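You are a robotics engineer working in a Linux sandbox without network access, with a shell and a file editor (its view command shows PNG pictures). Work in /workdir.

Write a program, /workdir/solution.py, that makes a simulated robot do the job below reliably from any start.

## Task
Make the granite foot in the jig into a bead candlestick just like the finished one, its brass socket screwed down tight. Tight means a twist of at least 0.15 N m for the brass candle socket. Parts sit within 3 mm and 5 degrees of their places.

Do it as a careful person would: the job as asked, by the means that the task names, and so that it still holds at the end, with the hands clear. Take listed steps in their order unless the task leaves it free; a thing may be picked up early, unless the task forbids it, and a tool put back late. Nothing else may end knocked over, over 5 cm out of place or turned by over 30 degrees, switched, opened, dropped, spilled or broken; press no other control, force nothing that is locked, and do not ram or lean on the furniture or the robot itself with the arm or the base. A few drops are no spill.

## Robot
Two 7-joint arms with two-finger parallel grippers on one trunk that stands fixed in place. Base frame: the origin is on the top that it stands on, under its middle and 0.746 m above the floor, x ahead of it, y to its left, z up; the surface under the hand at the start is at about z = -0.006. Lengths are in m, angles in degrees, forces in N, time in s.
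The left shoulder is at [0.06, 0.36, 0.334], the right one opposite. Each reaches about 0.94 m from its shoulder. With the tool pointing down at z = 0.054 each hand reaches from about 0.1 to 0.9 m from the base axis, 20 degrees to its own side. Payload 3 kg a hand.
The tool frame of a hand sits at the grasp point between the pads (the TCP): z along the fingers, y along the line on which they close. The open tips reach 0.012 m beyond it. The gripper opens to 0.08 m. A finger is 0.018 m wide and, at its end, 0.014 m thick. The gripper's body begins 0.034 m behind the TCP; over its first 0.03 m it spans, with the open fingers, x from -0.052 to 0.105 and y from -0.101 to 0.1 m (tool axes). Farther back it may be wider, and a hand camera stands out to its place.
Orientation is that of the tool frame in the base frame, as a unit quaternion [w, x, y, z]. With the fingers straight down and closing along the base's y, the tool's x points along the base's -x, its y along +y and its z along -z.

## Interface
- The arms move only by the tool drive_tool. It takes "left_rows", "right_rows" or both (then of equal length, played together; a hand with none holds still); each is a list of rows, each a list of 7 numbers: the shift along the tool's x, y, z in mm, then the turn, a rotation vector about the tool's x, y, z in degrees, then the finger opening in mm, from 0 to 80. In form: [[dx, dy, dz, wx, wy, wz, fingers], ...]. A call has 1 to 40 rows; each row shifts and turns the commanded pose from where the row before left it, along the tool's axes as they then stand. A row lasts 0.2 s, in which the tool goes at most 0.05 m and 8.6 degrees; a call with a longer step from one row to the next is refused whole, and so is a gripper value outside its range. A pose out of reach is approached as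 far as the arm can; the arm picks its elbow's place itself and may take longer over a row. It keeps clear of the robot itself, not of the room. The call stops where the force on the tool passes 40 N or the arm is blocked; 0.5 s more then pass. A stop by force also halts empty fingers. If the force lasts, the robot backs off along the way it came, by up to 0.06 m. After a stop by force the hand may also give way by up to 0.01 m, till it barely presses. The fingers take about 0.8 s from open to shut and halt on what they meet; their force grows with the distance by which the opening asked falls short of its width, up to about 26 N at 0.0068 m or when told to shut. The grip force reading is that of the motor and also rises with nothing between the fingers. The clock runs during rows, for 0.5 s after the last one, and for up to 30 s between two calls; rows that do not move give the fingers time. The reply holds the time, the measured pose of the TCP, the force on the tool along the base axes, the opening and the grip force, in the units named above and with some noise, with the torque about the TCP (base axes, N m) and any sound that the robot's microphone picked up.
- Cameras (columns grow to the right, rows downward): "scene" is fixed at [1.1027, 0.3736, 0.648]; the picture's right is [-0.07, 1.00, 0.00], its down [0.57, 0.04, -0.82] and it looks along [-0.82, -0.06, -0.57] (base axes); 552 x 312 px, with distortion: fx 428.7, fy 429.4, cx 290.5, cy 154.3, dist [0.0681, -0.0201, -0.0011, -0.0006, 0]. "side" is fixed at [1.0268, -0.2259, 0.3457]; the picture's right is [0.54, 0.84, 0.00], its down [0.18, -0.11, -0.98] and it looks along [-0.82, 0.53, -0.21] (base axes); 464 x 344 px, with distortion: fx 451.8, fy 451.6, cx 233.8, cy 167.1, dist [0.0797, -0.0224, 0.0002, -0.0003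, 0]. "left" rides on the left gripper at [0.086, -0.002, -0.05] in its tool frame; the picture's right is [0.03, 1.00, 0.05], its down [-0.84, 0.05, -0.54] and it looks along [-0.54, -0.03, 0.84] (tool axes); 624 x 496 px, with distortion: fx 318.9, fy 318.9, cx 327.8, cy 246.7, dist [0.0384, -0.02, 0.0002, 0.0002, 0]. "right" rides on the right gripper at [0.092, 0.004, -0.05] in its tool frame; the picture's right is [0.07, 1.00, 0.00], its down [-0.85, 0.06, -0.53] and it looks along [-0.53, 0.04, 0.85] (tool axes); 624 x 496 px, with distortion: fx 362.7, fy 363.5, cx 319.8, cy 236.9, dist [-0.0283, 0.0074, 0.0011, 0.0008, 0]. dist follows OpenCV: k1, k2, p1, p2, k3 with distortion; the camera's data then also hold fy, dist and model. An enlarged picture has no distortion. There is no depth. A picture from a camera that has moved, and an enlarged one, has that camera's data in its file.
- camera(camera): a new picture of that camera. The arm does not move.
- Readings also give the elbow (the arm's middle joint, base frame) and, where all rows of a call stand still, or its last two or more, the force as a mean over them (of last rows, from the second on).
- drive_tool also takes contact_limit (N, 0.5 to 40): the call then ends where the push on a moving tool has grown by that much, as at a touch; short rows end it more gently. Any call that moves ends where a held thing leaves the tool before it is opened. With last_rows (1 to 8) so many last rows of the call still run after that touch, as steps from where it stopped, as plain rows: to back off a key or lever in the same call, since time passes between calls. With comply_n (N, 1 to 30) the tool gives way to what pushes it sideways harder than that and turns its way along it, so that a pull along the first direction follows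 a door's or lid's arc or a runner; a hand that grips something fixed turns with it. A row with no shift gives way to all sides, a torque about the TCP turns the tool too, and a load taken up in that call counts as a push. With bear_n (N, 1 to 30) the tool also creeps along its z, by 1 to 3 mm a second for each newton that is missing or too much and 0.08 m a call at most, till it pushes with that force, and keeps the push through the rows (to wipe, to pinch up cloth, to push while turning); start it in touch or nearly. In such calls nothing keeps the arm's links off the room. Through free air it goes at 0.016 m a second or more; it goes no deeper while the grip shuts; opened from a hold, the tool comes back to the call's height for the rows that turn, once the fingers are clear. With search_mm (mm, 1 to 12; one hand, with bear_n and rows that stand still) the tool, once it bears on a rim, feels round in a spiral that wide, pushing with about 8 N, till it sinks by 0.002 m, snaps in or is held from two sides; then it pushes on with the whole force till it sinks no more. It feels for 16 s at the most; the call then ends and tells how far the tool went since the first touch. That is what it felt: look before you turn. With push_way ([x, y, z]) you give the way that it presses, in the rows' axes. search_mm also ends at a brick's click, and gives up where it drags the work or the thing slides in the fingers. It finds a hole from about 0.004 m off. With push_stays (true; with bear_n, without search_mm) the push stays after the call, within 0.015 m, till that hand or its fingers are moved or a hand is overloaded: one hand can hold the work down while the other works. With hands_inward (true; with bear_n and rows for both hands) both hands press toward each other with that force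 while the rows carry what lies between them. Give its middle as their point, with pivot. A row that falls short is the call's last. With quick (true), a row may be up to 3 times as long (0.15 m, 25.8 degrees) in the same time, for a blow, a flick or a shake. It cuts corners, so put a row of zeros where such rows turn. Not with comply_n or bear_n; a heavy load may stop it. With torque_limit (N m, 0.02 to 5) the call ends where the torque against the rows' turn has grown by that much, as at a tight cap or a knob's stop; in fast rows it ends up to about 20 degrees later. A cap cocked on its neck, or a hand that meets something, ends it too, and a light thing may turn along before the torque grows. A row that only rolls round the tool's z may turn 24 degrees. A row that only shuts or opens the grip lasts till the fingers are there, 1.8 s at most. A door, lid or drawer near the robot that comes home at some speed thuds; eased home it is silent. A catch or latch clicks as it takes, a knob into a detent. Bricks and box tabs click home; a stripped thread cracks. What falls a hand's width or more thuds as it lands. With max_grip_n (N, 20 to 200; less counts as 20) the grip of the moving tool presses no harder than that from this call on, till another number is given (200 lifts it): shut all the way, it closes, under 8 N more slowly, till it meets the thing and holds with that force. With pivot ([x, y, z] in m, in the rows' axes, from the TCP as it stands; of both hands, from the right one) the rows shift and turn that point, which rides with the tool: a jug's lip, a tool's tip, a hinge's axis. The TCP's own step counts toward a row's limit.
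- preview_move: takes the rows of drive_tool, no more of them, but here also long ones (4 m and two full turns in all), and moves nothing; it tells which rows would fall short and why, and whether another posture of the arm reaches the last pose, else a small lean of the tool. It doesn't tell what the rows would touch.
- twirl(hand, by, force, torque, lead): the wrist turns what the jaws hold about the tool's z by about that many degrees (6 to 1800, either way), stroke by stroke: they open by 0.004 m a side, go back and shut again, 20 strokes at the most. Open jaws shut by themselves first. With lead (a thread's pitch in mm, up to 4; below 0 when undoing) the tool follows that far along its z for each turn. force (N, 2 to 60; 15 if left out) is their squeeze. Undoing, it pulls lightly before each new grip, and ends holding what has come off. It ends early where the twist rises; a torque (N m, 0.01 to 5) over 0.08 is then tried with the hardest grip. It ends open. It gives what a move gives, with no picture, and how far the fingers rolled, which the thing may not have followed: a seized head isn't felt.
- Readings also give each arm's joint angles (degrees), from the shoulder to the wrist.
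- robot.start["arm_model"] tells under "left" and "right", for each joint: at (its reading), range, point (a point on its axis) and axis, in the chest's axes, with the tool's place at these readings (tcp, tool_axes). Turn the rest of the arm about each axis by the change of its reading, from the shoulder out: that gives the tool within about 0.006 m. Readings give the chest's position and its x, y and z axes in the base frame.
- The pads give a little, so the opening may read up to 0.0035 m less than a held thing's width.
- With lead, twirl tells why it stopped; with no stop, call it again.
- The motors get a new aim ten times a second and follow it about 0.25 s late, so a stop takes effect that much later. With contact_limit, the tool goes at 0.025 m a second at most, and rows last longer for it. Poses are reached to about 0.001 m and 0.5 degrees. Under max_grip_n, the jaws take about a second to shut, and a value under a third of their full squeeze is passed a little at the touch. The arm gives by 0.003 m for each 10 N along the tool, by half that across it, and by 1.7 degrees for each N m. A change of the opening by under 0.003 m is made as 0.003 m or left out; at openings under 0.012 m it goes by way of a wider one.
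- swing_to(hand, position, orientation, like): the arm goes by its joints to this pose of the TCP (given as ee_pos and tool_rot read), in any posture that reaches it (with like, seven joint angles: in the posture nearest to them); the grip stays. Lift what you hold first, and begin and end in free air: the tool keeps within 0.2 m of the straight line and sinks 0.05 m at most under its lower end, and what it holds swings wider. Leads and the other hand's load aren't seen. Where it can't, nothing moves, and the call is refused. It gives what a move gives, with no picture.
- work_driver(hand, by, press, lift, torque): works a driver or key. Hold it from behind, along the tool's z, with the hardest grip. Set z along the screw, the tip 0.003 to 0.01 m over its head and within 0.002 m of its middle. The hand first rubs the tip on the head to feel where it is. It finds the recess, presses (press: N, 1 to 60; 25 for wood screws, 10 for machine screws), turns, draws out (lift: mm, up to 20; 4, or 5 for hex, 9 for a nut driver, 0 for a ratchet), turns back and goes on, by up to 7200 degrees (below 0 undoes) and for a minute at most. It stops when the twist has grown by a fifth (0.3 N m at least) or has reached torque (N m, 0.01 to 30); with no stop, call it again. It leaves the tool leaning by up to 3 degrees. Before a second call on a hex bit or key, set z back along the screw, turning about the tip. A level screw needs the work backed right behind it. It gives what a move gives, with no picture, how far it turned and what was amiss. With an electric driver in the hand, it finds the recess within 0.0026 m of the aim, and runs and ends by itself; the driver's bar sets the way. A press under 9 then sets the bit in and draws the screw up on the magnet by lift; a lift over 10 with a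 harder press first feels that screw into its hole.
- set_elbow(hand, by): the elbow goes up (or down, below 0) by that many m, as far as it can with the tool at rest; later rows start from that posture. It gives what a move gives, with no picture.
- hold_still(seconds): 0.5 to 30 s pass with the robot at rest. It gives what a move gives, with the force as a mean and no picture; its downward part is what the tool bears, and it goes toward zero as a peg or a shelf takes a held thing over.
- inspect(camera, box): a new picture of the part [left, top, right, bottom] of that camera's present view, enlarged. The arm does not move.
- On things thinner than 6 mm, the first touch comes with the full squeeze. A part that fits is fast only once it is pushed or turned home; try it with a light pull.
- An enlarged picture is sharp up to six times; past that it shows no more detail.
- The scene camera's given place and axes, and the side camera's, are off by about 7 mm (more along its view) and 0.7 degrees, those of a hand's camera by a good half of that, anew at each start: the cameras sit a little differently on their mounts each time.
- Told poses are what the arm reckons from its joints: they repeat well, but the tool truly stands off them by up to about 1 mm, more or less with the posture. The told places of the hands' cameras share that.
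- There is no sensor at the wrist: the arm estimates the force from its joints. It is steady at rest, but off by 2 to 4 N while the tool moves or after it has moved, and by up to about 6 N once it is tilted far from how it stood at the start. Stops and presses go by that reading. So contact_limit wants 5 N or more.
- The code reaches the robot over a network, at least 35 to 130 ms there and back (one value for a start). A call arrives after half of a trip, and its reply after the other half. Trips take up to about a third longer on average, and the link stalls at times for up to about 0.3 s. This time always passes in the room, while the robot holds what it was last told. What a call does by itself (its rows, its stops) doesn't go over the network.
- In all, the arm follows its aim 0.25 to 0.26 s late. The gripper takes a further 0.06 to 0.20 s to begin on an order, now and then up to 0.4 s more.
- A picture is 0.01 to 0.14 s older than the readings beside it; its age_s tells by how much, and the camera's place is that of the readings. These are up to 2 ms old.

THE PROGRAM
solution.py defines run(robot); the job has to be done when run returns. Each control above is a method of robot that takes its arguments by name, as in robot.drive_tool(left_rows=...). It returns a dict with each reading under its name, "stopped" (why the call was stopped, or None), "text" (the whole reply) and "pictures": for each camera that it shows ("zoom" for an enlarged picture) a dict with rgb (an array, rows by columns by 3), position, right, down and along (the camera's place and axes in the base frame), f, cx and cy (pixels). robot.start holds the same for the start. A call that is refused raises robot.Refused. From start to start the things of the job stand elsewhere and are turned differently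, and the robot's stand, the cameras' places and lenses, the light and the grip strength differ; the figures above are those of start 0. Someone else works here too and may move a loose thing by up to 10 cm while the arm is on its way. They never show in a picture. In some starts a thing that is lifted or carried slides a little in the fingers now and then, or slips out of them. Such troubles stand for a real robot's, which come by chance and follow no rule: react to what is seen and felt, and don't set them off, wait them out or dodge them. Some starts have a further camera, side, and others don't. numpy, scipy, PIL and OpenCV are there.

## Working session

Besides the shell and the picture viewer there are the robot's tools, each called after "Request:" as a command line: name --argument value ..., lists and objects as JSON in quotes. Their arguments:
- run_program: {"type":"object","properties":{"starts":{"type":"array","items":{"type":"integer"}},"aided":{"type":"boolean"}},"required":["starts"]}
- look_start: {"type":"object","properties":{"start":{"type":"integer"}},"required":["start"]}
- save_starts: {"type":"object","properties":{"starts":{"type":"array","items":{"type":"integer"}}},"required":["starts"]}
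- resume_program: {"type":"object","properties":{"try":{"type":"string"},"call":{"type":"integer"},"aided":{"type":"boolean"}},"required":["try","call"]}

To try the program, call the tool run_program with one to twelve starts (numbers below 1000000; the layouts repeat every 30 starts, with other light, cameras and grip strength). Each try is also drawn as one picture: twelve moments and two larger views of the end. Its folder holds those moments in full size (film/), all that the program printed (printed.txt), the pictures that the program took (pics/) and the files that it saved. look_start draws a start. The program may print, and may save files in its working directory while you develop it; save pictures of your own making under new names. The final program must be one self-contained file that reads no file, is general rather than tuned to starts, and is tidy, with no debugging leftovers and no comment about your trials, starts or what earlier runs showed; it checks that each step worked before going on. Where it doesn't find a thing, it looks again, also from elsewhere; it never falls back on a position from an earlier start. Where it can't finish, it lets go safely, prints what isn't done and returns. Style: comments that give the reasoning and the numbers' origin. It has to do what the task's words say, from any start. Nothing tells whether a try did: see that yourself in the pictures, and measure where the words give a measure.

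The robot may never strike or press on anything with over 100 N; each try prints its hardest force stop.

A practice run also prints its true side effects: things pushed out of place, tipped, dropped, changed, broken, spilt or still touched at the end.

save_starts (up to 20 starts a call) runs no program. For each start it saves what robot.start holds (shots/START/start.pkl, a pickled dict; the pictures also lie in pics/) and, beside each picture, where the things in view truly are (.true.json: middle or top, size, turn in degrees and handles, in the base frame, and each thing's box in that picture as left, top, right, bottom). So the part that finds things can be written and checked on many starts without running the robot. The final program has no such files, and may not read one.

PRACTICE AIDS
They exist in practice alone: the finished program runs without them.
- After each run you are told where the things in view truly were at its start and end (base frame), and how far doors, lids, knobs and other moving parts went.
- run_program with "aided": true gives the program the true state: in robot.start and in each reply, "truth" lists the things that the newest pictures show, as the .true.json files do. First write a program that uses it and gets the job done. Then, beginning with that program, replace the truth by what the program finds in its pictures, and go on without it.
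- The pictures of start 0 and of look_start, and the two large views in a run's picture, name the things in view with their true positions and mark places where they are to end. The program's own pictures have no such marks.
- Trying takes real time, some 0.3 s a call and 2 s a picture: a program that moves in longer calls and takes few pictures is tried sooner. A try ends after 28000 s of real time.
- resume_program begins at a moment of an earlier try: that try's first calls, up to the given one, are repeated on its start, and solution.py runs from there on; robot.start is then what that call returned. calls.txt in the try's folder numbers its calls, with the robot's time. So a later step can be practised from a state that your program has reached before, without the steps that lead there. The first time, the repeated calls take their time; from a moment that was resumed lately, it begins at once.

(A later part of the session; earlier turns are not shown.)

View /tmp/m.png

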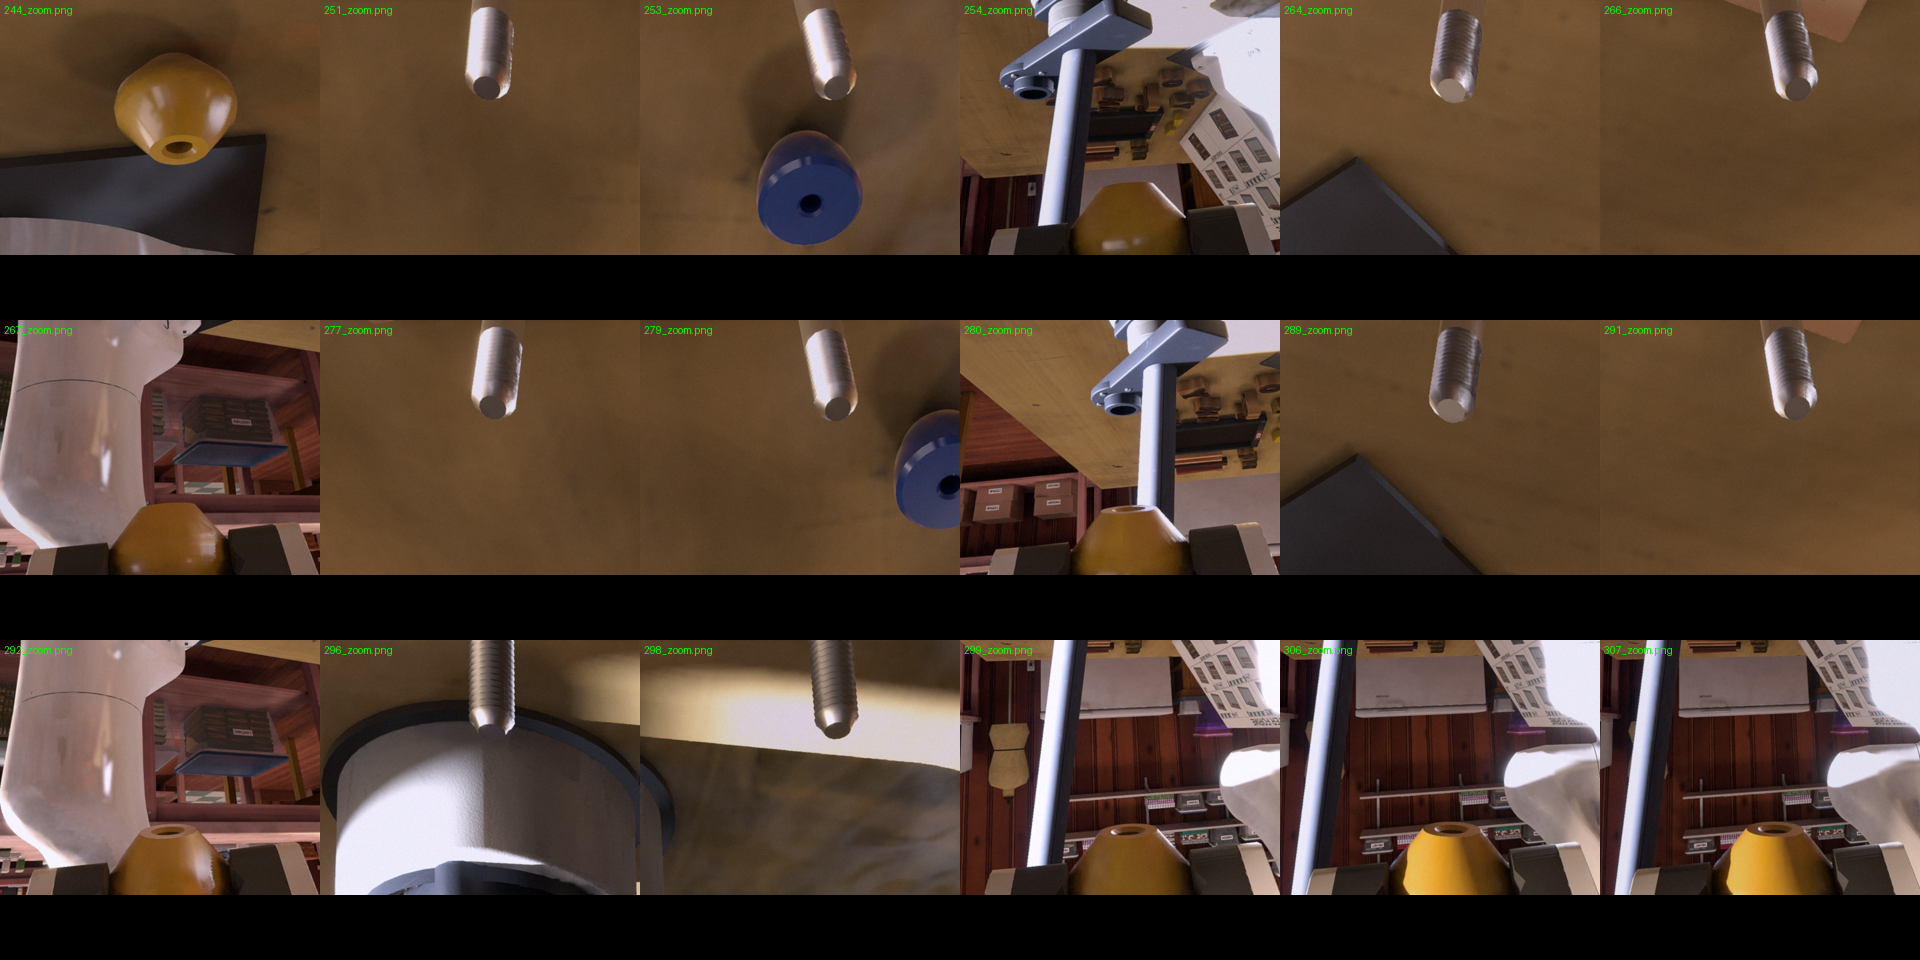

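```bash
cd /workdir && cp solution.py /tmp/clean_063.py && cat build.sh && cat dev/full.py && cat dev/resume.py && cat dev/tr.py && grep -n -i -E "stop|force" runs/063_start225/calls.txt | head; awk '{print $4}' runs/063_start225/calls.txt | tail -110 | uniq -c | tr '\n' ';'
```

```text
#!/bin/bash
cd /workdir
if [ -z "$1" ]; then cat src/*.py > solution.py; else cat src/*.py dev/debug.py dev/$1.py > solution.py; fi
python -c "import solution" && (python -m pyflakes solution.py 2>/dev/null | head -20; wc -l solution.py)
after(Bench,'measure_foot',lambda r,s:tr('foot scale %.3f table %.4f yaw %d'%(s.scale,s.table,s.jig_yaw),NOWTR.get('foot')))
after(Bench,'read_candlestick',lambda r,s,*a:tr('sample',[b.name+'+-'[int(b.axis[2]<0)] for b in r]))
after(Bench,'scan',lambda r,s,*a:tr('scan','%.2f'%r[0]))
after(Bench,'clutter_in',lambda r,s,*a:tr('clutter',len(r)))
after(Builder,'add',lambda r,s,n:tr('== added',n))
after(globals(),'colour_match',lambda r,v,b:callers(1,3) in ('scan','candidates','confirm') or tr('   colour',b.name,'%.2f'%r))
_run=run
def run(robot):
    t0=time.time()
    try: _run(spy(robot))
    except Exception: traceback.print_exc()
    dump(); print('real',round(time.time()-t0),'cpu',round(time.process_time()),now())
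STEPS=16
TW=[]
after(Rig,'twist',lambda r,s,h:TW.append(r))
after(Builder,'swing_socket',lambda r,s,*a:tr('twist %.2f'%(TW[-2]-TW[-1])))
def _run(robot):
    import re
    cfg=eval(open('/workdir/dev/resume.cfg').read())
    D=pickle.load(open(f"/workdir/runs/{cfg['run']}/log.pkl",'rb')); L=D['log']; T=L[-1]['truth']
    B=Builder(robot); b=B.bench
    for e in L:
        if e['err'] is not None: B.rig.mount_error[e['hand']]=e['err']
    l=[l for l in open(f"/workdir/runs/{cfg['run']}/trace.txt") if 'foot scale' in l][0].split()
    sc=b.scale=float(l[3]); b.table=float(l[5]); b.jig_yaw=float(l[7])
    b.post=Body('post',POST,at_height(T['foot']['centre'],b.table+(SLAB_HEIGHT+PLATE_HEIGHT+POST.height/2)*sc),UP,sc)
    S=T['sample']; b.sample=Body('sample',CROWN,at_height(S['centre'],S['foot_top_z'][1]-0.02),UP,1)
    b.sample_yaw=S.get('yaw',0)
    b.middle,b.patches=b.post.middle,[(b.post.middle,WORK_RADIUS)]
    for h in HANDS: B.rig.opening[h]=B.rig.width(h)
    for n in cfg['stack']: b.stack.append(B.seated(n))
    try: exec(cfg['do'],{**globals(),**locals()})
    except Exception: traceback.print_exc()
    B.finish()
import sys,glob,re
f=sorted(glob.glob(f'/workdir/runs/{sys.argv[1]}/trace.txt'))[-1]
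out=[]
for l in open(f).read().splitlines():
    m=re.match(r'(\S+ fit \S+ \[.*?\]) found (\S+) (\S+)',l)
    if m:
        key=m[1]+m[3]
        if out and out[-1][0]==key:
            if float(m[2])>out[-1][1]: out[-1]=(key,float(m[2]),l)
            continue
        out.append((key,float(m[2]),l))
    else: out.append((None,0,l))
for _,_,l in out: print(re.sub(r'\s+',' ',l.replace('fit locate<','').replace('drive_tool ','').replace('-0.]','0]').replace('-0. ','0 ')).replace('[ ','[').replace(' ]',']')[:190])
      1 inspect;      1 swing_to;      1 inspect;      1 swing_to;      1 inspect;      3 swing_to;      1 preview_move;      1 drive_tool;      1 inspect;     87 drive_tool;      3 swing_to;      1 inspect;      1 swing_to;      1 inspect;      1 swing_to;      1 inspect;      1 swing_to;      1 inspect;      2 swing_to;
```

```bash
cd /workdir && sed -n '/^class Surroundings/,/^def find_way/p' src/10_arm.py; sed -n '/^def locate_held/,/^def /p' src/3*.py;  sed -n '/^def hand_balls/,/^def /p' src/10_arm.py
```

```text
class Surroundings:
    """What one arm has to keep clear of."""
    hand: str
    tool: np.ndarray        # balls round the hand and what it holds
    blocks: list            # things on the table
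    balls: np.ndarray       # the mast's pole, the other arm and unknown things
    table: float
    patches: list           # middle and radius of the places where the arm may come low
    slack: float = 0.0      # by which the hand is taken to be slimmer than its balls

    UNSEEN_HEIGHT = 0.31    # beyond them stand things as tall as a leaflet stand
    LOOSE_HEIGHT = 0.042    # loose things may be anywhere, so swings pass over all of them

    def _gap(self, balls, doubt=0.0, own_gap=OWN_GAP):
        inside = [radius - apart(balls, middle) for middle, radius in self.patches]
        gaps = np.max([balls[..., 2] - self.UNSEEN_HEIGHT, *inside], 0) - balls[..., 3]
        for blocks, extra in ((self.blocks, doubt), (TRUNK_BLOCKS, own_gap), (KEEP_OUT, 0)):
            for block in blocks:
                near = balls[..., 2] - balls[..., 3] < block.top + 0.06
                if near.any():
                    gaps[near] = np.minimum(gaps[near], block.gap(balls[near]) - extra)
        return np.minimum(np.minimum(gaps.min(1), ball_gap(balls, self.balls) - own_gap), 0.045)

    def hand_gap(self, poses, own_gap=MM):
        """Clearance of the hand alone. The table is left out: the fingers work just over it."""
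        return self._gap(carried(pose_frames(poses), self.tool), own_gap=own_gap).min() + self.slack

    def link_gap(self, joints):
        """Clearance of the links, and of hand and wrist from their own shoulder."""
        frames = link_frames(self.hand, joints)
        links = [carried(frames[:, i], balls) for i, balls in enumerate(LINK_BALLS[self.hand])]
        hand = carried(frames[:, 6], self.tool[self.tool[:, 3] > 0.01])
        moving = np.hstack(links[2:])
        own = np.minimum(ball_gap(np.hstack([links[4][:, 2:], links[5], hand]), np.hstack(links[:2])) - OWN_GAP,
                         ball_gap(hand[:, 4:], links[4][:, :4]) + 0.01)
        return np.min([self._gap(moving, ELBOW_DOUBT), own,
                       (moving[..., 2] - moving[..., 3]).min(1) - self.table - self.LOOSE_HEIGHT], 0)

    def gap(self, joints):
        """Clearance of the whole arm on its way."""
        hand = carried(link_frames(self.hand, joints)[:, 6], self.tool)
        lowest = (hand[..., 2] - hand[..., 3]).min(1)
        return np.min([self.link_gap(joints), self._gap(hand), lowest - self.table - self.LOOSE_HEIGHT], 0)


JOINT_WEIGHT = np.array([1, 1, 1, 1, 0.7, 0.7, 0.4])   # roughly how far each joint throws the hand
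ALIKE = 20              # postures nearer than this are much the same
DRAWN_IN = (-72, 0, 150, 0, 102)    # joints 2 to 6 with the hand 0.17 m from the shoulder's axis
TRAVEL_GAP = 0.025


def joint_distance(a, b):
    return np.linalg.norm((a - b) * JOINT_WEIGHT, axis=-1)


def ordinary_postures(rng, count):
    """Random ones with the elbow up and the fingers about down. Swings to odd postures often go astray."""
    joints = rng.uniform([-150, -60, -25, 70, -40, -40, -180], [150, 30, 25, 160, 40, 40, 90], (count, 7))
    joints[:, 5] += 170 - joints[:, 1] - joints[:, 3]
    return joints[joint_room(joints) > 12]


def find_way(room, start, goal, shunned, rng):
def locate_held(view, body, pivot, closing):
    """A part that was gripped at pivot; since then it may have slid, or tipped about the pads' closing line."""
    def evidence(fit):
        """A ball's outline fits at any tip, and nearly at any distance; the true pose also accounts for the rim
        of the bore. Most parts stay as they were gripped, so 10 mm or 40 degrees away takes twice the evidence."""
        seen, found = fit
        change = np.linalg.norm(seen.middle - body.middle) / 0.01 + angle_between(seen.axis, body.axis) / 40
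        return found * np.sqrt(view.shows(seen.outline(view)[0]).sum()) / (1 + change)

    fits = []
    for tip, further in itertools.product(range(-24, 25, 8), (-5, 0, 5)):
        guess = replace(body, middle=body.middle - pivot).moved(pivot, turn(closing, tip))
        shifts = grid_points(range(-2, 3), range(-12, 13), [further]) * MM @ view.axes
        fits.append(locate([view], [guess], MM, shifts, 2, shift=(2, 2, 2), lean=4, grow=0.006))
    return max(fits, key=evidence)


def square_outline(middle, half, yaw):
def hand_balls(opening):
    """Balls that wrap the hand in the tool frame. The edges that come nearest the work get small ones."""
    balls = ball_row((0, 0, -0.115), (0, 0, -0.15), 0.05, 2)                        # flange
    balls += ball_row((0, -0.062, -0.122), (0, 0.062, -0.122), 0.03, 2)             # its buttons
    balls += ball_row((0.03, 0, -0.1), (0.08, 0, -0.083), 0.007, 7) + [(0.1, 0, -0.071, 0.024)]     # camera
    balls += [(-0.036, 0, -0.065, 0.018)]                                           # box on the other side
    for z in (-0.05, -0.08):
        balls += ball_row((-0.048, -0.016, z), (-0.048, 0.016, z), 0.006, 4)
        balls += ball_row((0, -0.083, z - 0.004), (0, 0.083, z - 0.004), 0.021, 9)  # body
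    for side in (-1, 1):
        balls += ball_row((side * 0.0135, -0.096, -0.0395), (side * 0.0135, 0.096, -0.0395), 0.006, 17)
        y = side * opening / 2
        balls += ball_row((0, y + side * 0.007, -0.002), (0, y + side * 0.016, -0.028), 0.0105, 4)
        balls += ball_row((-0.003, y + side * 0.007, 0.005), (0.003, y + side * 0.007, 0.005), 0.008, 2)
    return np.array(balls)


def carried(frames, balls):
```

```bash
cd /workdir && ./build.sh full && cat dev/debug.py | head -90
```

```text
2309 solution.py

# ---- dev only
import pickle, time, traceback, functools, sys
LOG=[]; TR={}; DBG={}; TRACE=[]; FITS=[]; NOWTR={}
np.set_printoptions(suppress=True,linewidth=200)
def _kind(n): return {'enamel':'pan','brass':'socket','granite':'foot','finished':'sample','sample':'sign'}.get(n.split()[0],n.split()[0]) if any(w in n for w in ('clay bead','drip pan','candle','granite foot','sample sign')) else n
def callers(n=2,skip=2):
    f=sys._getframe(skip); names=[]
    while f:
        if f.f_code.co_name not in ('enlarged','close_up','<listcomp>','<genexpr>','wrapped','run','<module>','_run','<lambda>','inspect','keep') and f.f_code.co_filename.endswith('solution.py'): names.append(f.f_code.co_name)
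        f=f.f_back
    return '<'.join(names[:n])
def _truth(rep):
    for t in rep.get('truth') or []: NOWTR[_kind(t['name'])]=t; TR.setdefault(t['name'],t)
def spy(robot):
    def keep(hand,rep):
        _truth(rep)
        p=dict(list(rep['pictures'].values())[0]); p['rgb']=cv2.imencode('.png',p['rgb'],[cv2.IMWRITE_PNG_COMPRESSION,1])[1] if not JPG else cv2.imencode('.jpg',p['rgb'],[cv2.IMWRITE_JPEG_QUALITY,95,cv2.IMWRITE_JPEG_SAMPLING_FACTOR,cv2.IMWRITE_JPEG_SAMPLING_FACTOR_444])[1]
        rig=DBG.get('rig'); rd=rig.reading if rig else robot.start
        LOG.append(dict(tag=callers(),pic=p,hand=hand,err=rig.mount_error[hand].copy() if rig else None,t=rd['t'],
            truth=dict(NOWTR),reading={k:v for k,v in rd.items() if k.startswith(HANDS)}))
        return rep
    _truth(robot.start)
    class R:
        def __getattr__(s,k): return getattr(robot,k)
        def camera(s,camera): return keep(camera,robot.camera(camera=camera)) if camera in HANDS else robot.camera(camera=camera)
        def inspect(s,camera,box): return keep(camera,robot.inspect(camera=camera,box=box))
    return R()
JPG=True
def after(owner,name,fn):
    old=getattr(owner,name) if isinstance(owner,type) else owner[name]
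    @functools.wraps(old)
    def wrapped(*a,**k):
        r=old(*a,**k)
        try: fn(r,*a,**k)
        except Exception as e: TRACE.append('HOOK ERROR %s %r'%(name,e))
        return r
    setattr(owner,name,wrapped) if isinstance(owner,type) else owner.__setitem__(name,wrapped)
def now(): return '%d/%d'%(DBG['rig'].reading['t'] if 'rig' in DBG else 0,len(LOG))
def tr(*a): TRACE.append(now()+' '+' '.join(map(str,a)))
def mm(v): return (np.asarray(v)*1000).round(1)
def vs(b):
    t=NOWTR.get({'thread':'foot','post':'foot','collar':'foot','crown':'socket'}.get(b.name,b.name))
    if not t: return ''
    if b.name in ('thread','post','sample','crown'): return 'err %s'%mm(b.at(1)-np.r_[t['centre'][:2],t['foot_top_z'][1]])
    return 'err %s'%mm(b.middle-t['centre'])
def bs(b): return '%s at %s axis %s s %.3f %s'%(b.name,mm(b.middle),b.axis.round(2),b.scale,vs(b))
after(Rig,'__init__',lambda r,s,*a:DBG.update(rig=s))
after(Bench,'__init__',lambda r,s,*a:DBG.update(bench=s))
after(Builder,'__init__',lambda r,s,*a:DBG.update(builder=s))
after(Rig,'enlarged',lambda r,*a:setattr(r,'idx',len(LOG)-1))
after(Rig,'calibrate',lambda r,s,h,*a:tr('cal',h,mm(s.mount_error[h])))
def _fit(r,views,*a,**k):
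    b,f=r; FITS.append(([getattr(v,'idx',-1) for v in views],b.name,b.shape.profile,b.middle.copy(),b.axis.copy(),b.scale,f)); tr('fit',callers(2,3),FITS[-1][0],'found %.2f'%f,bs(b))
after(globals(),'fit_body',_fit)
def _call(r,s,control,**k):
    _truth(s.reading); DBG['n']=DBG.get('n',0)+1
    h=k.get('hand') or next((h for h in HANDS if h+'_rows' in k),'left')
    if r or s.reading.get('heard') or control=='twirl' or 'contact_limit' in k or 'max_grip_n' in k or 'bear_n' in k:
        tr(' ',control,callers(2,3),'at',mm(s.pose(h)[0]),'w %.1f'%(s.width(h)*1000),'g',s.reading[h+'_gripper_force'],'F',s.reading[h+'_wrist_force'],(r or '')[:70],s.reading.get('heard') or '',s.reading.get('fingers rolled') or '',(s.reading['strokes'],s.joints(h)[6]) if 'strokes' in s.reading else '')
after(Rig,'call',_call)
def _sw(r,s,h,j):
    if not r: tr('!! missed swing',h,j.round(),'now',s.joints(h).round())
after(Rig,'swing',_sw)
def _go(o,s,opts,purpose):
    R=o.poses[-1][1]
    tr('went',purpose,o.hand,'cost %.1f'%o.cost,'tilt %.0f'%np.degrees(np.arctan2(R[2,0],-R[2,2])),o.detail if not isinstance(o.detail,Body) else '',o.joints.round(),'gap %.1f'%(o.room.hand_gap(o.poses)*1e3),'above %.2f'%o.above if o.above else '')
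after(Bench,'go',_go)
def _sb(s,m): Exception.__init__(s,m); tr('!!',callers(2,2),str(m)[:250])
Setback.__init__=_sb
def dump():
    pickle.dump(dict(log=LOG,truth=TR,fits=FITS),open('log.pkl','wb')); open('trace.txt','w').write('\n'.join(TRACE)+'\n')
def _cf(r,s,room,poses):
    if not r:
        track,_=follow(room.hand,s.joints(room.hand),poses)
        try: txt=s.robot.preview_move(**s.rows(room.hand,poses,1.0))['text']
        except Exception as e: txt=repr(e)
        tr('!! cannot follow',room.hand,s.joints(room.hand).round(),'goal',s.last_goal.round(),'linkgap %.1f'%(room.link_gap(track[0]).min()*1e3),'own %.1f'%(replace(room,blocks=[],slack=0).hand_gap(poses,0)*1e3),len(poses),txt[:400].replace('\n',' '))
after(Rig,'can_follow',_cf)
after(Rig,'feel',lambda r,s,h,*a,**k:r>3*MM and tr('!! feel left %.1f'%(r*1e3),s.joints(h).round(),' '.join(l for l in s.reading['text'].split('\n') if not l.startswith(('left_','right_','chest','t:')))[:300]))
```

Request:
run_program --starts '[226,225]' --aided true

```text
start 226: the program ran to its end; ended at 952 s after 441 calls; force stops 0; side effects: none; picture: runs/064_start226/film.png
truly, at the start (base frame, m): teal clay bead middle [0.407, 0.231, 0.01], turned -109.0 degrees; cream clay bead middle [0.282, -0.084, 0.007], turned -30.0 degrees; red clay bead middle [0.386, 0.183, 0.011], turned -34.0 degrees; yellow clay bead middle [0.191, 0.285, 0.008], turned -111.0 degrees; blue clay bead middle [0.162, 0.037, 0.008], turned -79.0 degrees; enamel drip pan middle [0.469, 0.158, 0.003], turned 97.0 degrees; brass candle socket middle [0.372, 0.308, 0.011], turned -44.0 degrees; sample sign middle [0.586, 0.149, 0.015], turned -171.0 degrees; finished candlestick middle [0.46, -0.058, 0.087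], turned -106.0 degrees; purple clay bead middle [0.474, 0.278, 0.01], turned 166.0 degrees; green clay bead middle [0.277, 0.323, 0.011], turned -163.0 degrees; granite foot middle [0.23, 0.143, 0.082], turned -142.0 degrees
truly, at the end (base frame, m): teal clay bead middle [0.23, 0.143, 0.044], turned -156.0 degrees; cream clay bead middle [0.23, 0.143, 0.066], turned -3.0 degrees; red clay bead middle [0.23, 0.143, 0.09], turned 1.0 degrees; yellow clay bead middle [0.23, 0.143, 0.114], turned -156.0 degrees; blue clay bead middle [0.23, 0.143, 0.136], turned -137.0 degrees; enamel drip pan middle [0.23, 0.143, 0.151], turned 159.0 degrees; brass candle socket middle [0.23, 0.143, 0.167], turned -121.0 degrees
Setback: the yellow part stopped -0.9 mm past the rod's tip.
The socket part slipped out of the fingers.
Setback: the socket part stopped 0.9 mm past the rod's tip.
The candlestick is built and its socket is tight.
real 1408 cpu 172 952/152

start 225: the program ran to its end; ended at 821 s after 451 calls; force stops 0; side effects: none; picture: runs/064_start225/film.png
truly, at the start (base frame, m): teal clay bead middle [0.365, 0.487, 0.009], turned -119.0 degrees; cream clay bead middle [0.093, 0.505, 0.005], turned -9.0 degrees; red clay bead middle [0.354, 0.419, 0.01], turned -65.0 degrees; yellow clay bead middle [0.416, 0.383, 0.006], turned 109.0 degrees; blue clay bead middle [0.251, 0.554, 0.006], turned -8.0 degrees; enamel drip pan middle [0.275, 0.662, 0.001], turned 17.0 degrees; brass candle socket middle [0.31, 0.325, 0.01], turned 54.0 degrees; green clay bead middle [0.176, 0.617, 0.01], turned -104.0 degrees; purple clay bead middle [0.278, 0.762, 0.009], turned -92.0 degrees; letter o block middle [0.34, -0.042, 0.014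], turned 75.0 degrees; letter d block middle [0.429, -0.13, 0.007], turned -73.0 degrees
truly, at the end (base frame, m): teal clay bead middle [0.225, 0.461, 0.045], turned 154.0 degrees; cream clay bead middle [0.224, 0.461, 0.068], turned -56.0 degrees; red clay bead middle [0.224, 0.461, 0.093], turned 43.0 degrees; yellow clay bead middle [0.224, 0.461, 0.12], turned 172.0 degrees; blue clay bead middle [0.224, 0.461, 0.142], turned -73.0 degrees; enamel drip pan middle [0.224, 0.461, 0.159], turned -4.0 degrees; brass candle socket middle [0.224, 0.461, 0.176], turned -62.0 degrees
Setback: the right hand fell short of its aim.
The candlestick is built and its socket is tight.
real 1127 cpu 144 821/143
```

```bash
cd /workdir && python dev/tr.py 064_start226 | grep -E "cal |locate_held|put_on_rod|!!|went (grip|put)|added" | cut -c1-185; echo; python dev/tr.py 064_start225 | sed -n '/added pan/,$p' | grep -v -E "fit_resting|swing_socket|twist|colour" | cut -c1-185
```

```text
22/16 cal right [-0.6 2.7 8.5 -5.2 -12.6 1.5]
48/30 cal left [0.4 -0.8 3. 0.2 -0.9 4.9]
105/45 !! missed swing right [-34. -2. 1. 107. -1. 88. -99.] now [-14. -2. -18. 107. -2. 88. -99.]
155/65 went grip the teal part left cost 3.3 tilt 48 False [15. 25. -1. 127. 12. 75. 7.] gap 4.9 
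168/66 went put the teal part on the rod left cost 1.7 tilt 48 315 [40. 5. 6. 133. 0. 90. 1.] gap 23.6 
170/68 put_on_rod [66, 67] found 0.58 thread at [230.8 143.6 153.7] axis [0. 0 1.] s 0.986 err [0.8 0.6 0.4]
170/69 locate_held [68] found 0.75 teal at [252. 87.8 199.2] axis [0 -0.01 1.] s 0.957 err [0. 0.8 1.2]
181/69 feel<put_on_rod at [234.3 140.6 62.9] w 27.6 g 18.1 F [-0.9, 0.1, 1.0] 
189/70 == added teal
205/75 went grip the cream part left cost 1.8 tilt 40 False [58. 37. 4. 104. 3. 79. 7.] gap 22.9 
217/76 went put the cream part on the rod left cost 1.9 tilt 40 330 [42. -4. -2. 142. 6. 82. 7.] gap 6.7 
219/78 put_on_rod [76, 77] found 0.60 thread at [230.8 143.8 153.8] axis [0 0 1.] s 0.986 err [0.8 0.8 0.5]
219/79 locate_held [78] found 0.63 cream at [258.8 99.3 207.8] axis [-0.01 0.03 1.] s 0.954 err [-0.2 1.3 2.8]
229/79 feel<put_on_rod at [234.1 141.3 74.6] w 23.6 g 17.3 F [0.1, 1.7, 2.1] stopped in row 22 (left hand): the force on the tool changed by as muc 
237/80 == added cream
258/85 went grip the red part left cost 1.0 tilt 40 False [40. 19. -4. 135. -18. 63. -14.] gap 21.1 
269/86 went put the red part on the rod left cost 0.7 tilt 40 330 [42. -4. -2. 142. 6. 82. 7.] gap 11.9 
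271/88 put_on_rod [86, 87] found 0.58 thread at [230.9 143.7 152.8] axis [0. 0 1.] s 0.990 err [0.9 0.7 -0.5]
271/89 locate_held [88] found 0.75 red at [260.8 97.5 210.9] axis [0 0.03 1.] s 0.955 err [-0.2 0.5 1.9]
280/89 feel<put_on_rod at [232.6 141.9 94.] w 29.6 g 18.9 F [1.4, 0.0, 2.0] stopped in row 18 (left hand): the force on the tool changed by as muc 
288/90 == added red
318/95 !! missed swing right [-3. 1. 6. 111. 10. 75. -71.] now [-17. 1. 20. 111. 10. 75. -71.]
324/95 went grip the yellow part right cost 3.5 tilt -28 False [60. 45. 14. 92. 20. 55. -122.] gap 12.2 
338/96 went put the yellow part on the rod right cost 1.9 tilt -28 225 [59. 12. 7. 108. 9. 86. -161.] gap 11.5 
340/98 put_on_rod [96, 97] found 0.59 thread at [230.2 142.3 152.8] axis [0. 0. 1.] s 0.990 err [0.2 -0.7 -0.5]
340/99 locate_held [98] found 0.82 yellow at [203.3 153.7 275.7] axis [0.03 0.05 1.] s 0.955 err [5.3 3.7 0.7]
347/99 feel<put_on_rod at [231.3 143.2 175.4] w 25.6 g 17.7 F [1.0, 1.4, 3.2] stopped in row 3 (right hand): the force on the tool changed by as muc 
347/99 !! feel left 42.8 [59. 23. 10. 110. 8. 73. -161.] right joints allow a turn about the tool's z of: [290.0, -50.0] stopped in row 3 (right hand): the force on the tool changed by 
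347/99 !! put_on_rod<add the yellow part stopped -0.9 mm past the rod's tip
354/99 went put the yellow part on the rod right cost 2.4 tilt -27 150 [50. -4. 17. 133. 36. 53. -107.] gap 18.4 
355/101 put_on_rod [99, 100] found 0.62 thread at [230.2 143.5 154.3] axis [0 0 1.] s 0.978 err [0.2 0.5 1.]
355/102 locate_held [101] found 0.84 yellow at [225.5 175.3 273.5] axis [-0.02 0.07 1.] s 0.957 err [-0.5 0.3 -0.5]
364/102 feel<put_on_rod at [232.7 142.4 125.4] w 25.4 g 17.7 F [2.4, -0.9, 1.6] 
373/103 == added yellow
392/108 went grip the blue part right cost 1.0 tilt 12 False [76. 12. -1. 145. 1. 35. 1.] gap 23.9 
405/109 went put the blue part on the rod right cost 0.8 tilt 13 15 [64. 18. -1. 106. 11. 64. 43.] gap 11.3 
407/111 put_on_rod [109, 110] found 0.72 thread at [231.3 144.3 154.2] axis [0 0. 1.] s 0.976 err [1.3 1.3 0.8]
407/112 locate_held [111] found 0.58 blue at [306.3 135.1 241.7] axis [0.36 0.05 0.93] s 0.961 err [-5.7 -0.9 8.7]
414/112 feel<put_on_rod at [234.4 144.5 146.4] w 26.7 g 17.4 F [-0.2, 0.0, 0.0] 
423/113 == added blue
441/118 went grip the pan part right cost 0.6 tilt 24 False [45. 40. 3. 100. 33. 44. 67.] gap 15.1 
453/119 went put the pan part on the rod right cost 0.4 tilt 24 15 [58. 22. 5. 102. 17. 73. 40.] gap 20.1 
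454/121 put_on_rod [119, 120] found 0.72 thread at [231.5 144.2 153.4] axis [0 0 1.] s 0.988 err [1.5 1.2 0.1]
454/122 locate_held [121] found 0.75 pan at [298.3 132.8 216.] axis [0. 0. 1.] s 0.962 err [0.3 0.8 1.]
461/122 feel<put_on_rod at [235.2 144.9 164.6] w 52.2 g 18.6 F [1.9, -0.3, 3.6] stopped in row 4 (right hand): the force on the tool changed by as muc 
469/123 == added pan
488/128 went grip the socket part right cost 2.7 tilt 0 False [79. 54. -19. 76. 19. 53. 100.] gap 45.0 
522/137 went grip the socket part right cost 2.8 tilt 0 False [79. 61. -23. 64. 24. 59. 103.] gap 44.8 
537/138 went put the socket part on the rod right cost 2.5 tilt 90 0 [41. 61. 7. 72. 53. 118. 40.] gap 9.4 
539/140 put_on_rod [138, 139] found 0.54 thread at [229.9 143.5 152.1] axis [0 0. 1.] s 0.973 err [-0.1 0.5 -1.3]
539/141 locate_held [140] found 0.50 socket at [302.5 115.1 144.3] axis [-0.02 0 1.] s 0.955 err [1.5 0.1 0.3]
563/141 feel_for_hole<put_on_rod at [237.1 144. 178.7] w 26.8 g 18.2 F [1.3, -1.3, 3.4] 
563/141 !! put_on_rod<add the socket part stopped 0.9 mm past the rod's tip
572/141 went put the socket part on the rod right cost 3.6 tilt 91 0 [19. 70. 40. 74. 30. 107. 52.] gap 9.4 
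574/143 put_on_rod [141, 142] found 0.51 thread at [231.2 142.7 153.] axis [0 0. 1.] s 0.966 err [1.2 -0.3 -0.4]
574/144 locate_held [143] found 0.48 socket at [302.7 116. 142.4] axis [0. -0.01 1.] s 0.955 err [0.7 0 0.4]
598/144 feel_for_hole<put_on_rod at [237.1 142.6 178.] w 26.7 g 17.4 F [6.0, 1.2, 5.7] 
604/145 == added socket

480/125 == added pan
482/125 went look down left cost 0.3 tilt 33 0 [3. -29. 2. 144. 4. 98. 4.] gap 45.0 
482/130 scan 0.60
482/130 clutter 0
511/130 !! missed swing right [69. 1. -10. 120. 8. 27. 34.] now [40. 0. 19. 121. 8. 27. 34.]
513/130 went grip the socket part right cost 3.2 tilt -24 False [69. 44. 0. 101. -27. 13. 40.] gap 38.2 
517/130 fingers<pick at [304. 319.3 78.1] w 42.0 g 0.0 F [0.3, 0.0, 0.5] 
522/131 feel<pick at [306.9 320.6 13.5] w 42.0 g 0.1 F [-0.8, 2.0, 0.7] 
524/131 fingers<shut_on at [306.9 320.6 13.5] w 29.0 g 18.5 F [-1.2, 1.7, 0.9] 
530/131 went put the socket part on the rod right cost 2.1 tilt 66 315 [58. 57. 10. 65. 69. 59. 67.] gap 11.0 
532/133 put_on_rod [131, 132] found 0.53 thread at [224.8 461.7 160.6] axis [0. 0. 1.] s 1.052 err [-0.2 0.7 -1.5]
532/134 locate_held [133] found 0.42 socket at [258.4 396.4 186.1] axis [0. 0.02 1.] s 1.034 err [0.4 0.4 -0.9]
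556/134 feel_for_hole<put_on_rod at [227.4 458.2 184.7] w 29.0 g 19.1 F [2.8, 4.1, 6.8] 
558/134 fingers<release at [227.5 458.5 184.7] w 41.0 g 0.0 F [0.1, 2.4, 2.1] 
560/134 !! move<leave the right hand fell short of its aim
576/134 went look from the side left cost 0.9 tilt -12 225 [-38. -41. 1. 158. 2. 75. -173.] gap 45.0 
577/135 went look from the side left cost 1.4 tilt -12 285 [-60. -46. -7. 154. 3. 82. -140.] gap 45.0 
577/136 on_seat [134, 135] found 0.71 socket at [225.1 461.1 179.3] axis [0 -0.01 1.] s 1.033 err [0.1 0.1 -1.7]
577/136 == added socket
579/136 went look from the side left cost 0.5 tilt -12 225 [-38. -41. 1. 158. 2. 75. -173.] gap 45.0 
582/137 went look from the side left cost 1.4 tilt -12 165 [12. -49. -23. 160. -21. 80. -191.] gap 45.0 
582/138 on_seat [136, 137] found 0.70 socket at [225.2 461.2 180.3] axis [0 0 1.] s 1.030 err [0.2 0.2 -0.7]
589/138 went screw the socket down left cost 9.9 tilt -60 105 [-38. -23. -23. 161. 21. 92. -155.] gap 2.6 
590/138 fingers<screw_down at [225. 461. 241.9] w 42.3 g 0.0 F [3.9, 0.6, 0.2] 
590/139 screw_down [138] found 0.35 socket at [225.9 456.6 179.9] axis [0.01 0.01 1.] s 1.027 err [0.9 -4.4 -1.1]
594/139 feel<screw_down at [225.8 457.3 191.1] w 42.3 g 0.2 F [4.9, -0.9, 0.9] 
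808/139 went look from the side left cost 0.5 tilt -30 225 [-41. -4. 1. 142. 3. 72. -176.] gap 40.0 
812/140 went look from the side left cost 0.9 tilt -30 165 [-5. -9. 0 148. -11. 70. -194.] gap 37.8 
812/141 sample ['teal+', 'cream+', 'red+', 'yellow+', 'blue+']
815/141 went look from the side left cost 0.6 tilt -12 225 [-38. -40. 1. 158. 2. 74. -173.] gap 45.0 
817/142 went look from the side left cost 1.4 tilt -12 285 [-60. -46. -7. 154. 3. 81. -140.] gap 45.0 
817/143 check_whole [141, 142] found 0.71 socket at [224.5 460.8 174.4] axis [0 0 1.] s 1.033 err [0.5 -0.2 -1.6]
```

```bash
cd /workdir && grep -E "locate_held.*\[98\]" runs/064_start226/trace.txt | sed 's/fit locate<locate_held//' | tr -s ' ' | cut -c1-150; grep -E "^3(2|3)[0-9]/9[56]" runs/064_start226/trace.txt | tr -s ' ' | cut -c1-170 | tail -14; cat dev/show.py; ls dev
```

```text
340/99 [98] found 0.58 yellow at [206.3 156.9 276.8] axis [0.21 0.15 0.97] s 0.959 err [8.3 6.9 1.8]
340/99 [98] found 0.13 yellow at [206.5 158.5 272.5] axis [0.31 0.29 0.91] s 0.958 err [ 8.5 8.5 -2.5]
340/99 [98] found 0.56 yellow at [203.9 154.6 276.3] axis [0.18 0.13 0.98] s 0.961 err [5.9 4.6 1.3]
340/99 [98] found 0.13 yellow at [204. 154.3 271.7] axis [0.26 0.26 0.93] s 0.959 err [ 6. 4.3 -3.3]
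340/99 [98] found 0.37 yellow at [199.1 149.3 275.5] axis [0.26 0.33 0.91] s 0.960 err [ 1.1 -0.7 0.5]
340/99 [98] found 0.15 yellow at [199.9 150.2 270.5] axis [0.28 0.28 0.92] s 0.958 err [ 1.9 0.2 -4.5]
340/99 [98] found 0.59 yellow at [205.8 156.3 276.7] axis [0.18 0.13 0.97] s 0.959 err [7.8 6.3 1.7]
340/99 [98] found 0.13 yellow at [207.4 156.9 272.5] axis [0.16 0.17 0.97] s 0.958 err [ 9.4 6.9 -2.5]
340/99 [98] found 0.64 yellow at [200.3 151.3 275.4] axis [0.08 0.08 0.99] s 0.957 err [2.3 1.3 0.4]
340/99 [98] found 0.51 yellow at [202.3 152.9 275.8] axis [0.15 0.06 0.99] s 0.959 err [4.3 2.9 0.8]
340/99 [98] found 0.52 yellow at [197.7 148.8 274.8] axis [0.09 0.05 0.99] s 0.959 err [-0.3 -1.2 -0.2]
340/99 [98] found 0.39 yellow at [198. 147.4 275. ] axis [0.1 0.17 0.98] s 0.958 err [-0. -2.6 -0. ]
340/99 [98] found 0.80 yellow at [204.3 154.6 276. ] axis [0.05 0.07 1. ] s 0.956 err [6.3 4.6 1. ]
340/99 [98] found 0.62 yellow at [202.4 153.3 275.9] axis [0.1 0.12 0.99] s 0.955 err [4.4 3.3 0.9]
340/99 [98] found 0.67 yellow at [199.7 150.7 275.2] axis [0.07 0.07 1. ] s 0.956 err [1.7 0.7 0.2]
340/99 [98] found 0.12 yellow at [204.1 153.4 271.3] axis [0.04 0.1 0.99] s 0.958 err [ 6.1 3.4 -3.7]
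340/99 [98] found 0.76 yellow at [197.1 148.2 274.5] axis [0.04 0.04 1. ] s 0.958 err [-0.9 -1.8 -0.5]
340/99 [98] found 0.47 yellow at [197.8 147.8 274.5] axis [0.02 0.04 1. ] s 0.958 err [-0.2 -2.2 -0.5]
340/99 [98] found 0.82 yellow at [203.3 153.7 275.7] axis [0.03 0.05 1. ] s 0.955 err [5.3 3.7 0.7]
340/99 [98] found 0.17 yellow at [207.2 156.2 271.3] axis [-0.07 -0.06 1. ] s 0.957 err [ 9.2 6.2 -3.7]
340/99 [98] found 0.79 yellow at [200.9 151.4 275.1] axis [0.01 0.02 1. ] s 0.957 err [2.9 1.4 0.1]
340/99 [98] found 0.33 yellow at [204.6 153.5 270.2] axis [-0.13 -0.1 0.99] s 0.958 err [ 6.6 3.5 -4.8]
340/99 [98] found 0.82 yellow at [198.2 148.7 274.4] axis [-0.01 -0.02 1. ] s 0.958 err [ 0.2 -1.3 -0.6]
340/99 [98] found 0.25 yellow at [201.5 150.8 269.9] axis [-0.08 -0.03 1. ] s 0.959 err [ 3.5 0.8 -5.1]
340/99 [98] found 0.51 yellow at [209.1 156.6 271.1] axis [-0.15 -0.12 0.98] s 0.958 err [11.1 6.6 -3.9]
340/99 [98] found 0.57 yellow at [205.5 157.3 275.4] axis [-0.09 -0.11 0.99] s 0.958 err [7.5 7.3 0.4]
340/99 [98] found 0.60 yellow at [196.1 147.1 273.4] axis [-0.09 -0.11 0.99] s 0.951 err [-1.9 -2.9 -1.6]
340/99 [98] found 0.20 yellow at [206.1 152.4 270.2] axis [-0.15 -0.12 0.98] s 0.958 err [ 8.1 2.4 -4.8]
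340/99 [98] found 0.66 yellow at [193.2 143.9 272.8] axis [-0.09 -0.1 0.99] s 0.951 err [-4.8 -6.1 -2.2]
340/99 [98] found 0.25 yellow at [200.4 151.2 269.2] axis [-0.15 -0.12 0.98] s 0.958 err [ 2.4 1.2 -5.8]
340/99 [98] found 0.42 yellow at [210. 156.6 271.3] axis [-0.15 -0.12 0.98] s 0.958 err [12. 6.6 -3.7]
340/99 [98] found 0.56 yellow at [207.4 157.9 271. ] axis [-0.15 -0.12 0.98] s 0.958 err [ 9.4 7.9 -4. ]
340/99 [98] found 0.27 yellow at [206. 153. 270.2] axis [-0.15 -0.12 0.98] s 0.958 err [ 8. 3. -4.8]
340/99 [98] found 0.54 yellow at [196.1 147. 273.4] axis [-0.1 -0.1 0.99] s 0.950 err [-1.9 -3. -1.6]
340/99 [98] found 0.63 yellow at [193.3 144. 272.8] axis [-0.1 -0.1 0.99] s 0.951 err [-4.7 -6. -2.2]
340/99 [98] found 0.17 yellow at [200.7 152.2 263.5] axis [-0.17 -0.17 0.97] s 0.956 err [ 2.7 2.2 -11.5]
340/99 [98] found 0.21 yellow at [206.8 159.9 269.4] axis [-0.31 -0.28 0.91] s 0.958 err [ 8.8 9.9 -5.6]
340/99 [98] found 0.38 yellow at [203.9 154.3 275.8] axis [-0.26 -0.22 0.94] s 0.956 err [5.9 4.3 0.8]
340/99 [98] found 0.17 yellow at [204.5 155.9 268.7] axis [-0.27 -0.31 0.91] s 0.959 err [ 6.5 5.9 -6.3]
340/99 [98] found 0.31 yellow at [200.5 150.9 275. ] axis [-0.21 -0.2 0.96] s 0.956 err [ 2.5 0.9 -0. ]
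340/99 [98] found 0.09 yellow at [200.9 151.5 263. ] axis [-0.23 -0.36 0.91] s 0.956 err [ 2.9 1.5 -12. ]
340/99 [98] found 0.33 yellow at [196.7 147.2 273.9] axis [-0.22 -0.22 0.95] s 0.956 err [-1.3 -2.8 -1.1]
324/95 went grip the yellow part right cost 3.5 tilt -28 False [ 60. 45. 14. 92. 20. 55. -122.] gap 12.2 
328/95 drive_tool fingers<pick at [208.1 284.9 80.7] w 40.0 g 0.0 F [1.5, 0.6, -0.9] 
328/96 fit locate<fit_resting [95] found 0.78 yellow at [193.5 284.5 9.8] axis [0. 0. 1.] s 0.948 err [ 2.5 -0.5 1.8]
328/96 fit locate<fit_resting [95] found 0.33 yellow at [195.5 284.2 10.8] axis [-0.77 0.11 0.63] s 0.945 err [ 4.5 -0.8 2.8]
328/96 fit locate<fit_resting [95] found 0.33 yellow at [195.6 284.5 10.8] axis [-0.76 0.02 0.65] s 0.945 err [ 4.6 -0.5 2.8]
328/96 fit locate<fit_resting [95] found 0.14 yellow at [198.2 285.2 10.8] axis [0.53 0.61 0.59] s 0.962 err [7.2 0.2 2.8]
328/96 fit locate<fit_resting [95] found 0.13 yellow at [199.2 285.4 10.8] axis [0.59 0.51 0.63] s 0.965 err [8.2 0.4 2.8]
328/96 fit locate<fit_resting [95] found 0.14 yellow at [202.3 283.4 12.6] axis [-0.18 0.98 -0.02] s 0.956 err [11.3 -1.6 4.6]
328/96 fit locate<fit_resting [95] found 0.12 yellow at [201.7 284.7 12.6] axis [0.36 0.93 0.08] s 0.958 err [10.7 -0.3 4.6]
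328/96 fit locate<fit_resting [95] found 0.14 yellow at [199.8 285.1 10.8] axis [0.44 0.61 0.66] s 0.961 err [8.8 0.1 2.8]
328/96 colour yellow 0.75
332/96 drive_tool feel<pick at [194.3 284.3 15.9] w 40.0 g 0.1 F [1.9, 1.5, 1.1] 
334/96 drive_tool fingers<shut_on at [194.1 283.9 15.8] w 25.6 g 17.9 F [2.3, 1.8, 1.0] 
338/96 went put the yellow part on the rod right cost 1.9 tilt -28 225 [ 59. 12. 7. 108. 9. 86. -161.] gap 11.5 
from common import *
src()
D=getlog(sys.argv[1]); L=D['log']
if len(sys.argv)==2:
    print(' '.join(f"{i}:{e['tag']}" for i,e in enumerate(L) if i==0 or e['tag']!=L[i-1]['tag']),len(L)); sys.exit()
sel=eval(sys.argv[2]); n=int(sys.argv[3]); sc=float(sys.argv[4])
ims=[]
for i in sel:
    if i>=len(L): continue
    e=L[i]; v=View(pic(e),e['err'] if e['err'] is not None else (0,)*6); k=sc*624/v.size[0]
    im=cv2.resize(v.rgb,None,fx=k,fy=k,interpolation=cv2.INTER_AREA)
    fits=[f for f in D.get('fits',[]) if i in f[0]]
    if fits and len(sys.argv)<6:
        _,name,prof,m,a,s,f=max(fits,key=lambda f:f[-1])
        dots(im,(v.project(Body(name,Shape(prof/MM),m,a,s).outline(v)[0])+.5)*k-.5,r=0.8)
    ims.append(label(im,f"{i} {e['tag']}"))
save('log.png',grid(ims,n))
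best.py
cal.py
collect1.py
collect2.py
common.py
conf.pkl
conf.py
cream.pkl
cream.py
debug.py
ds.py
ds2.py
ds3.py
ds4.py
e.py
ed.py
exp_askew.py
exp_own.py
exp_own2.py
exp_pan.py
extra.json
fake.py
flat.py
full.py
goals.pkl
hard.py
hds.pkl
hds.py
hds2.py
hds2_0.pkl
hds2_1.pkl
hds3.py
hds4.py
held.py
kin0.py
lib0.py
masttest.py
mc.py
moved.py
o1.txt
o2.txt
pad2.py
padfit.py
pads.pkl
prof.py
rb.py
res.py
resume.cfg
resume.py
ring.py
rrt.py
screwtest.py
searchtest.py
short.py
show.py
showlog.py
sock.py
sumup.py
sw.py
sw2.py
swingtest.py
t.py
t2.py
tr.py
truths.pkl
tw.py
why.py
why2.py
```

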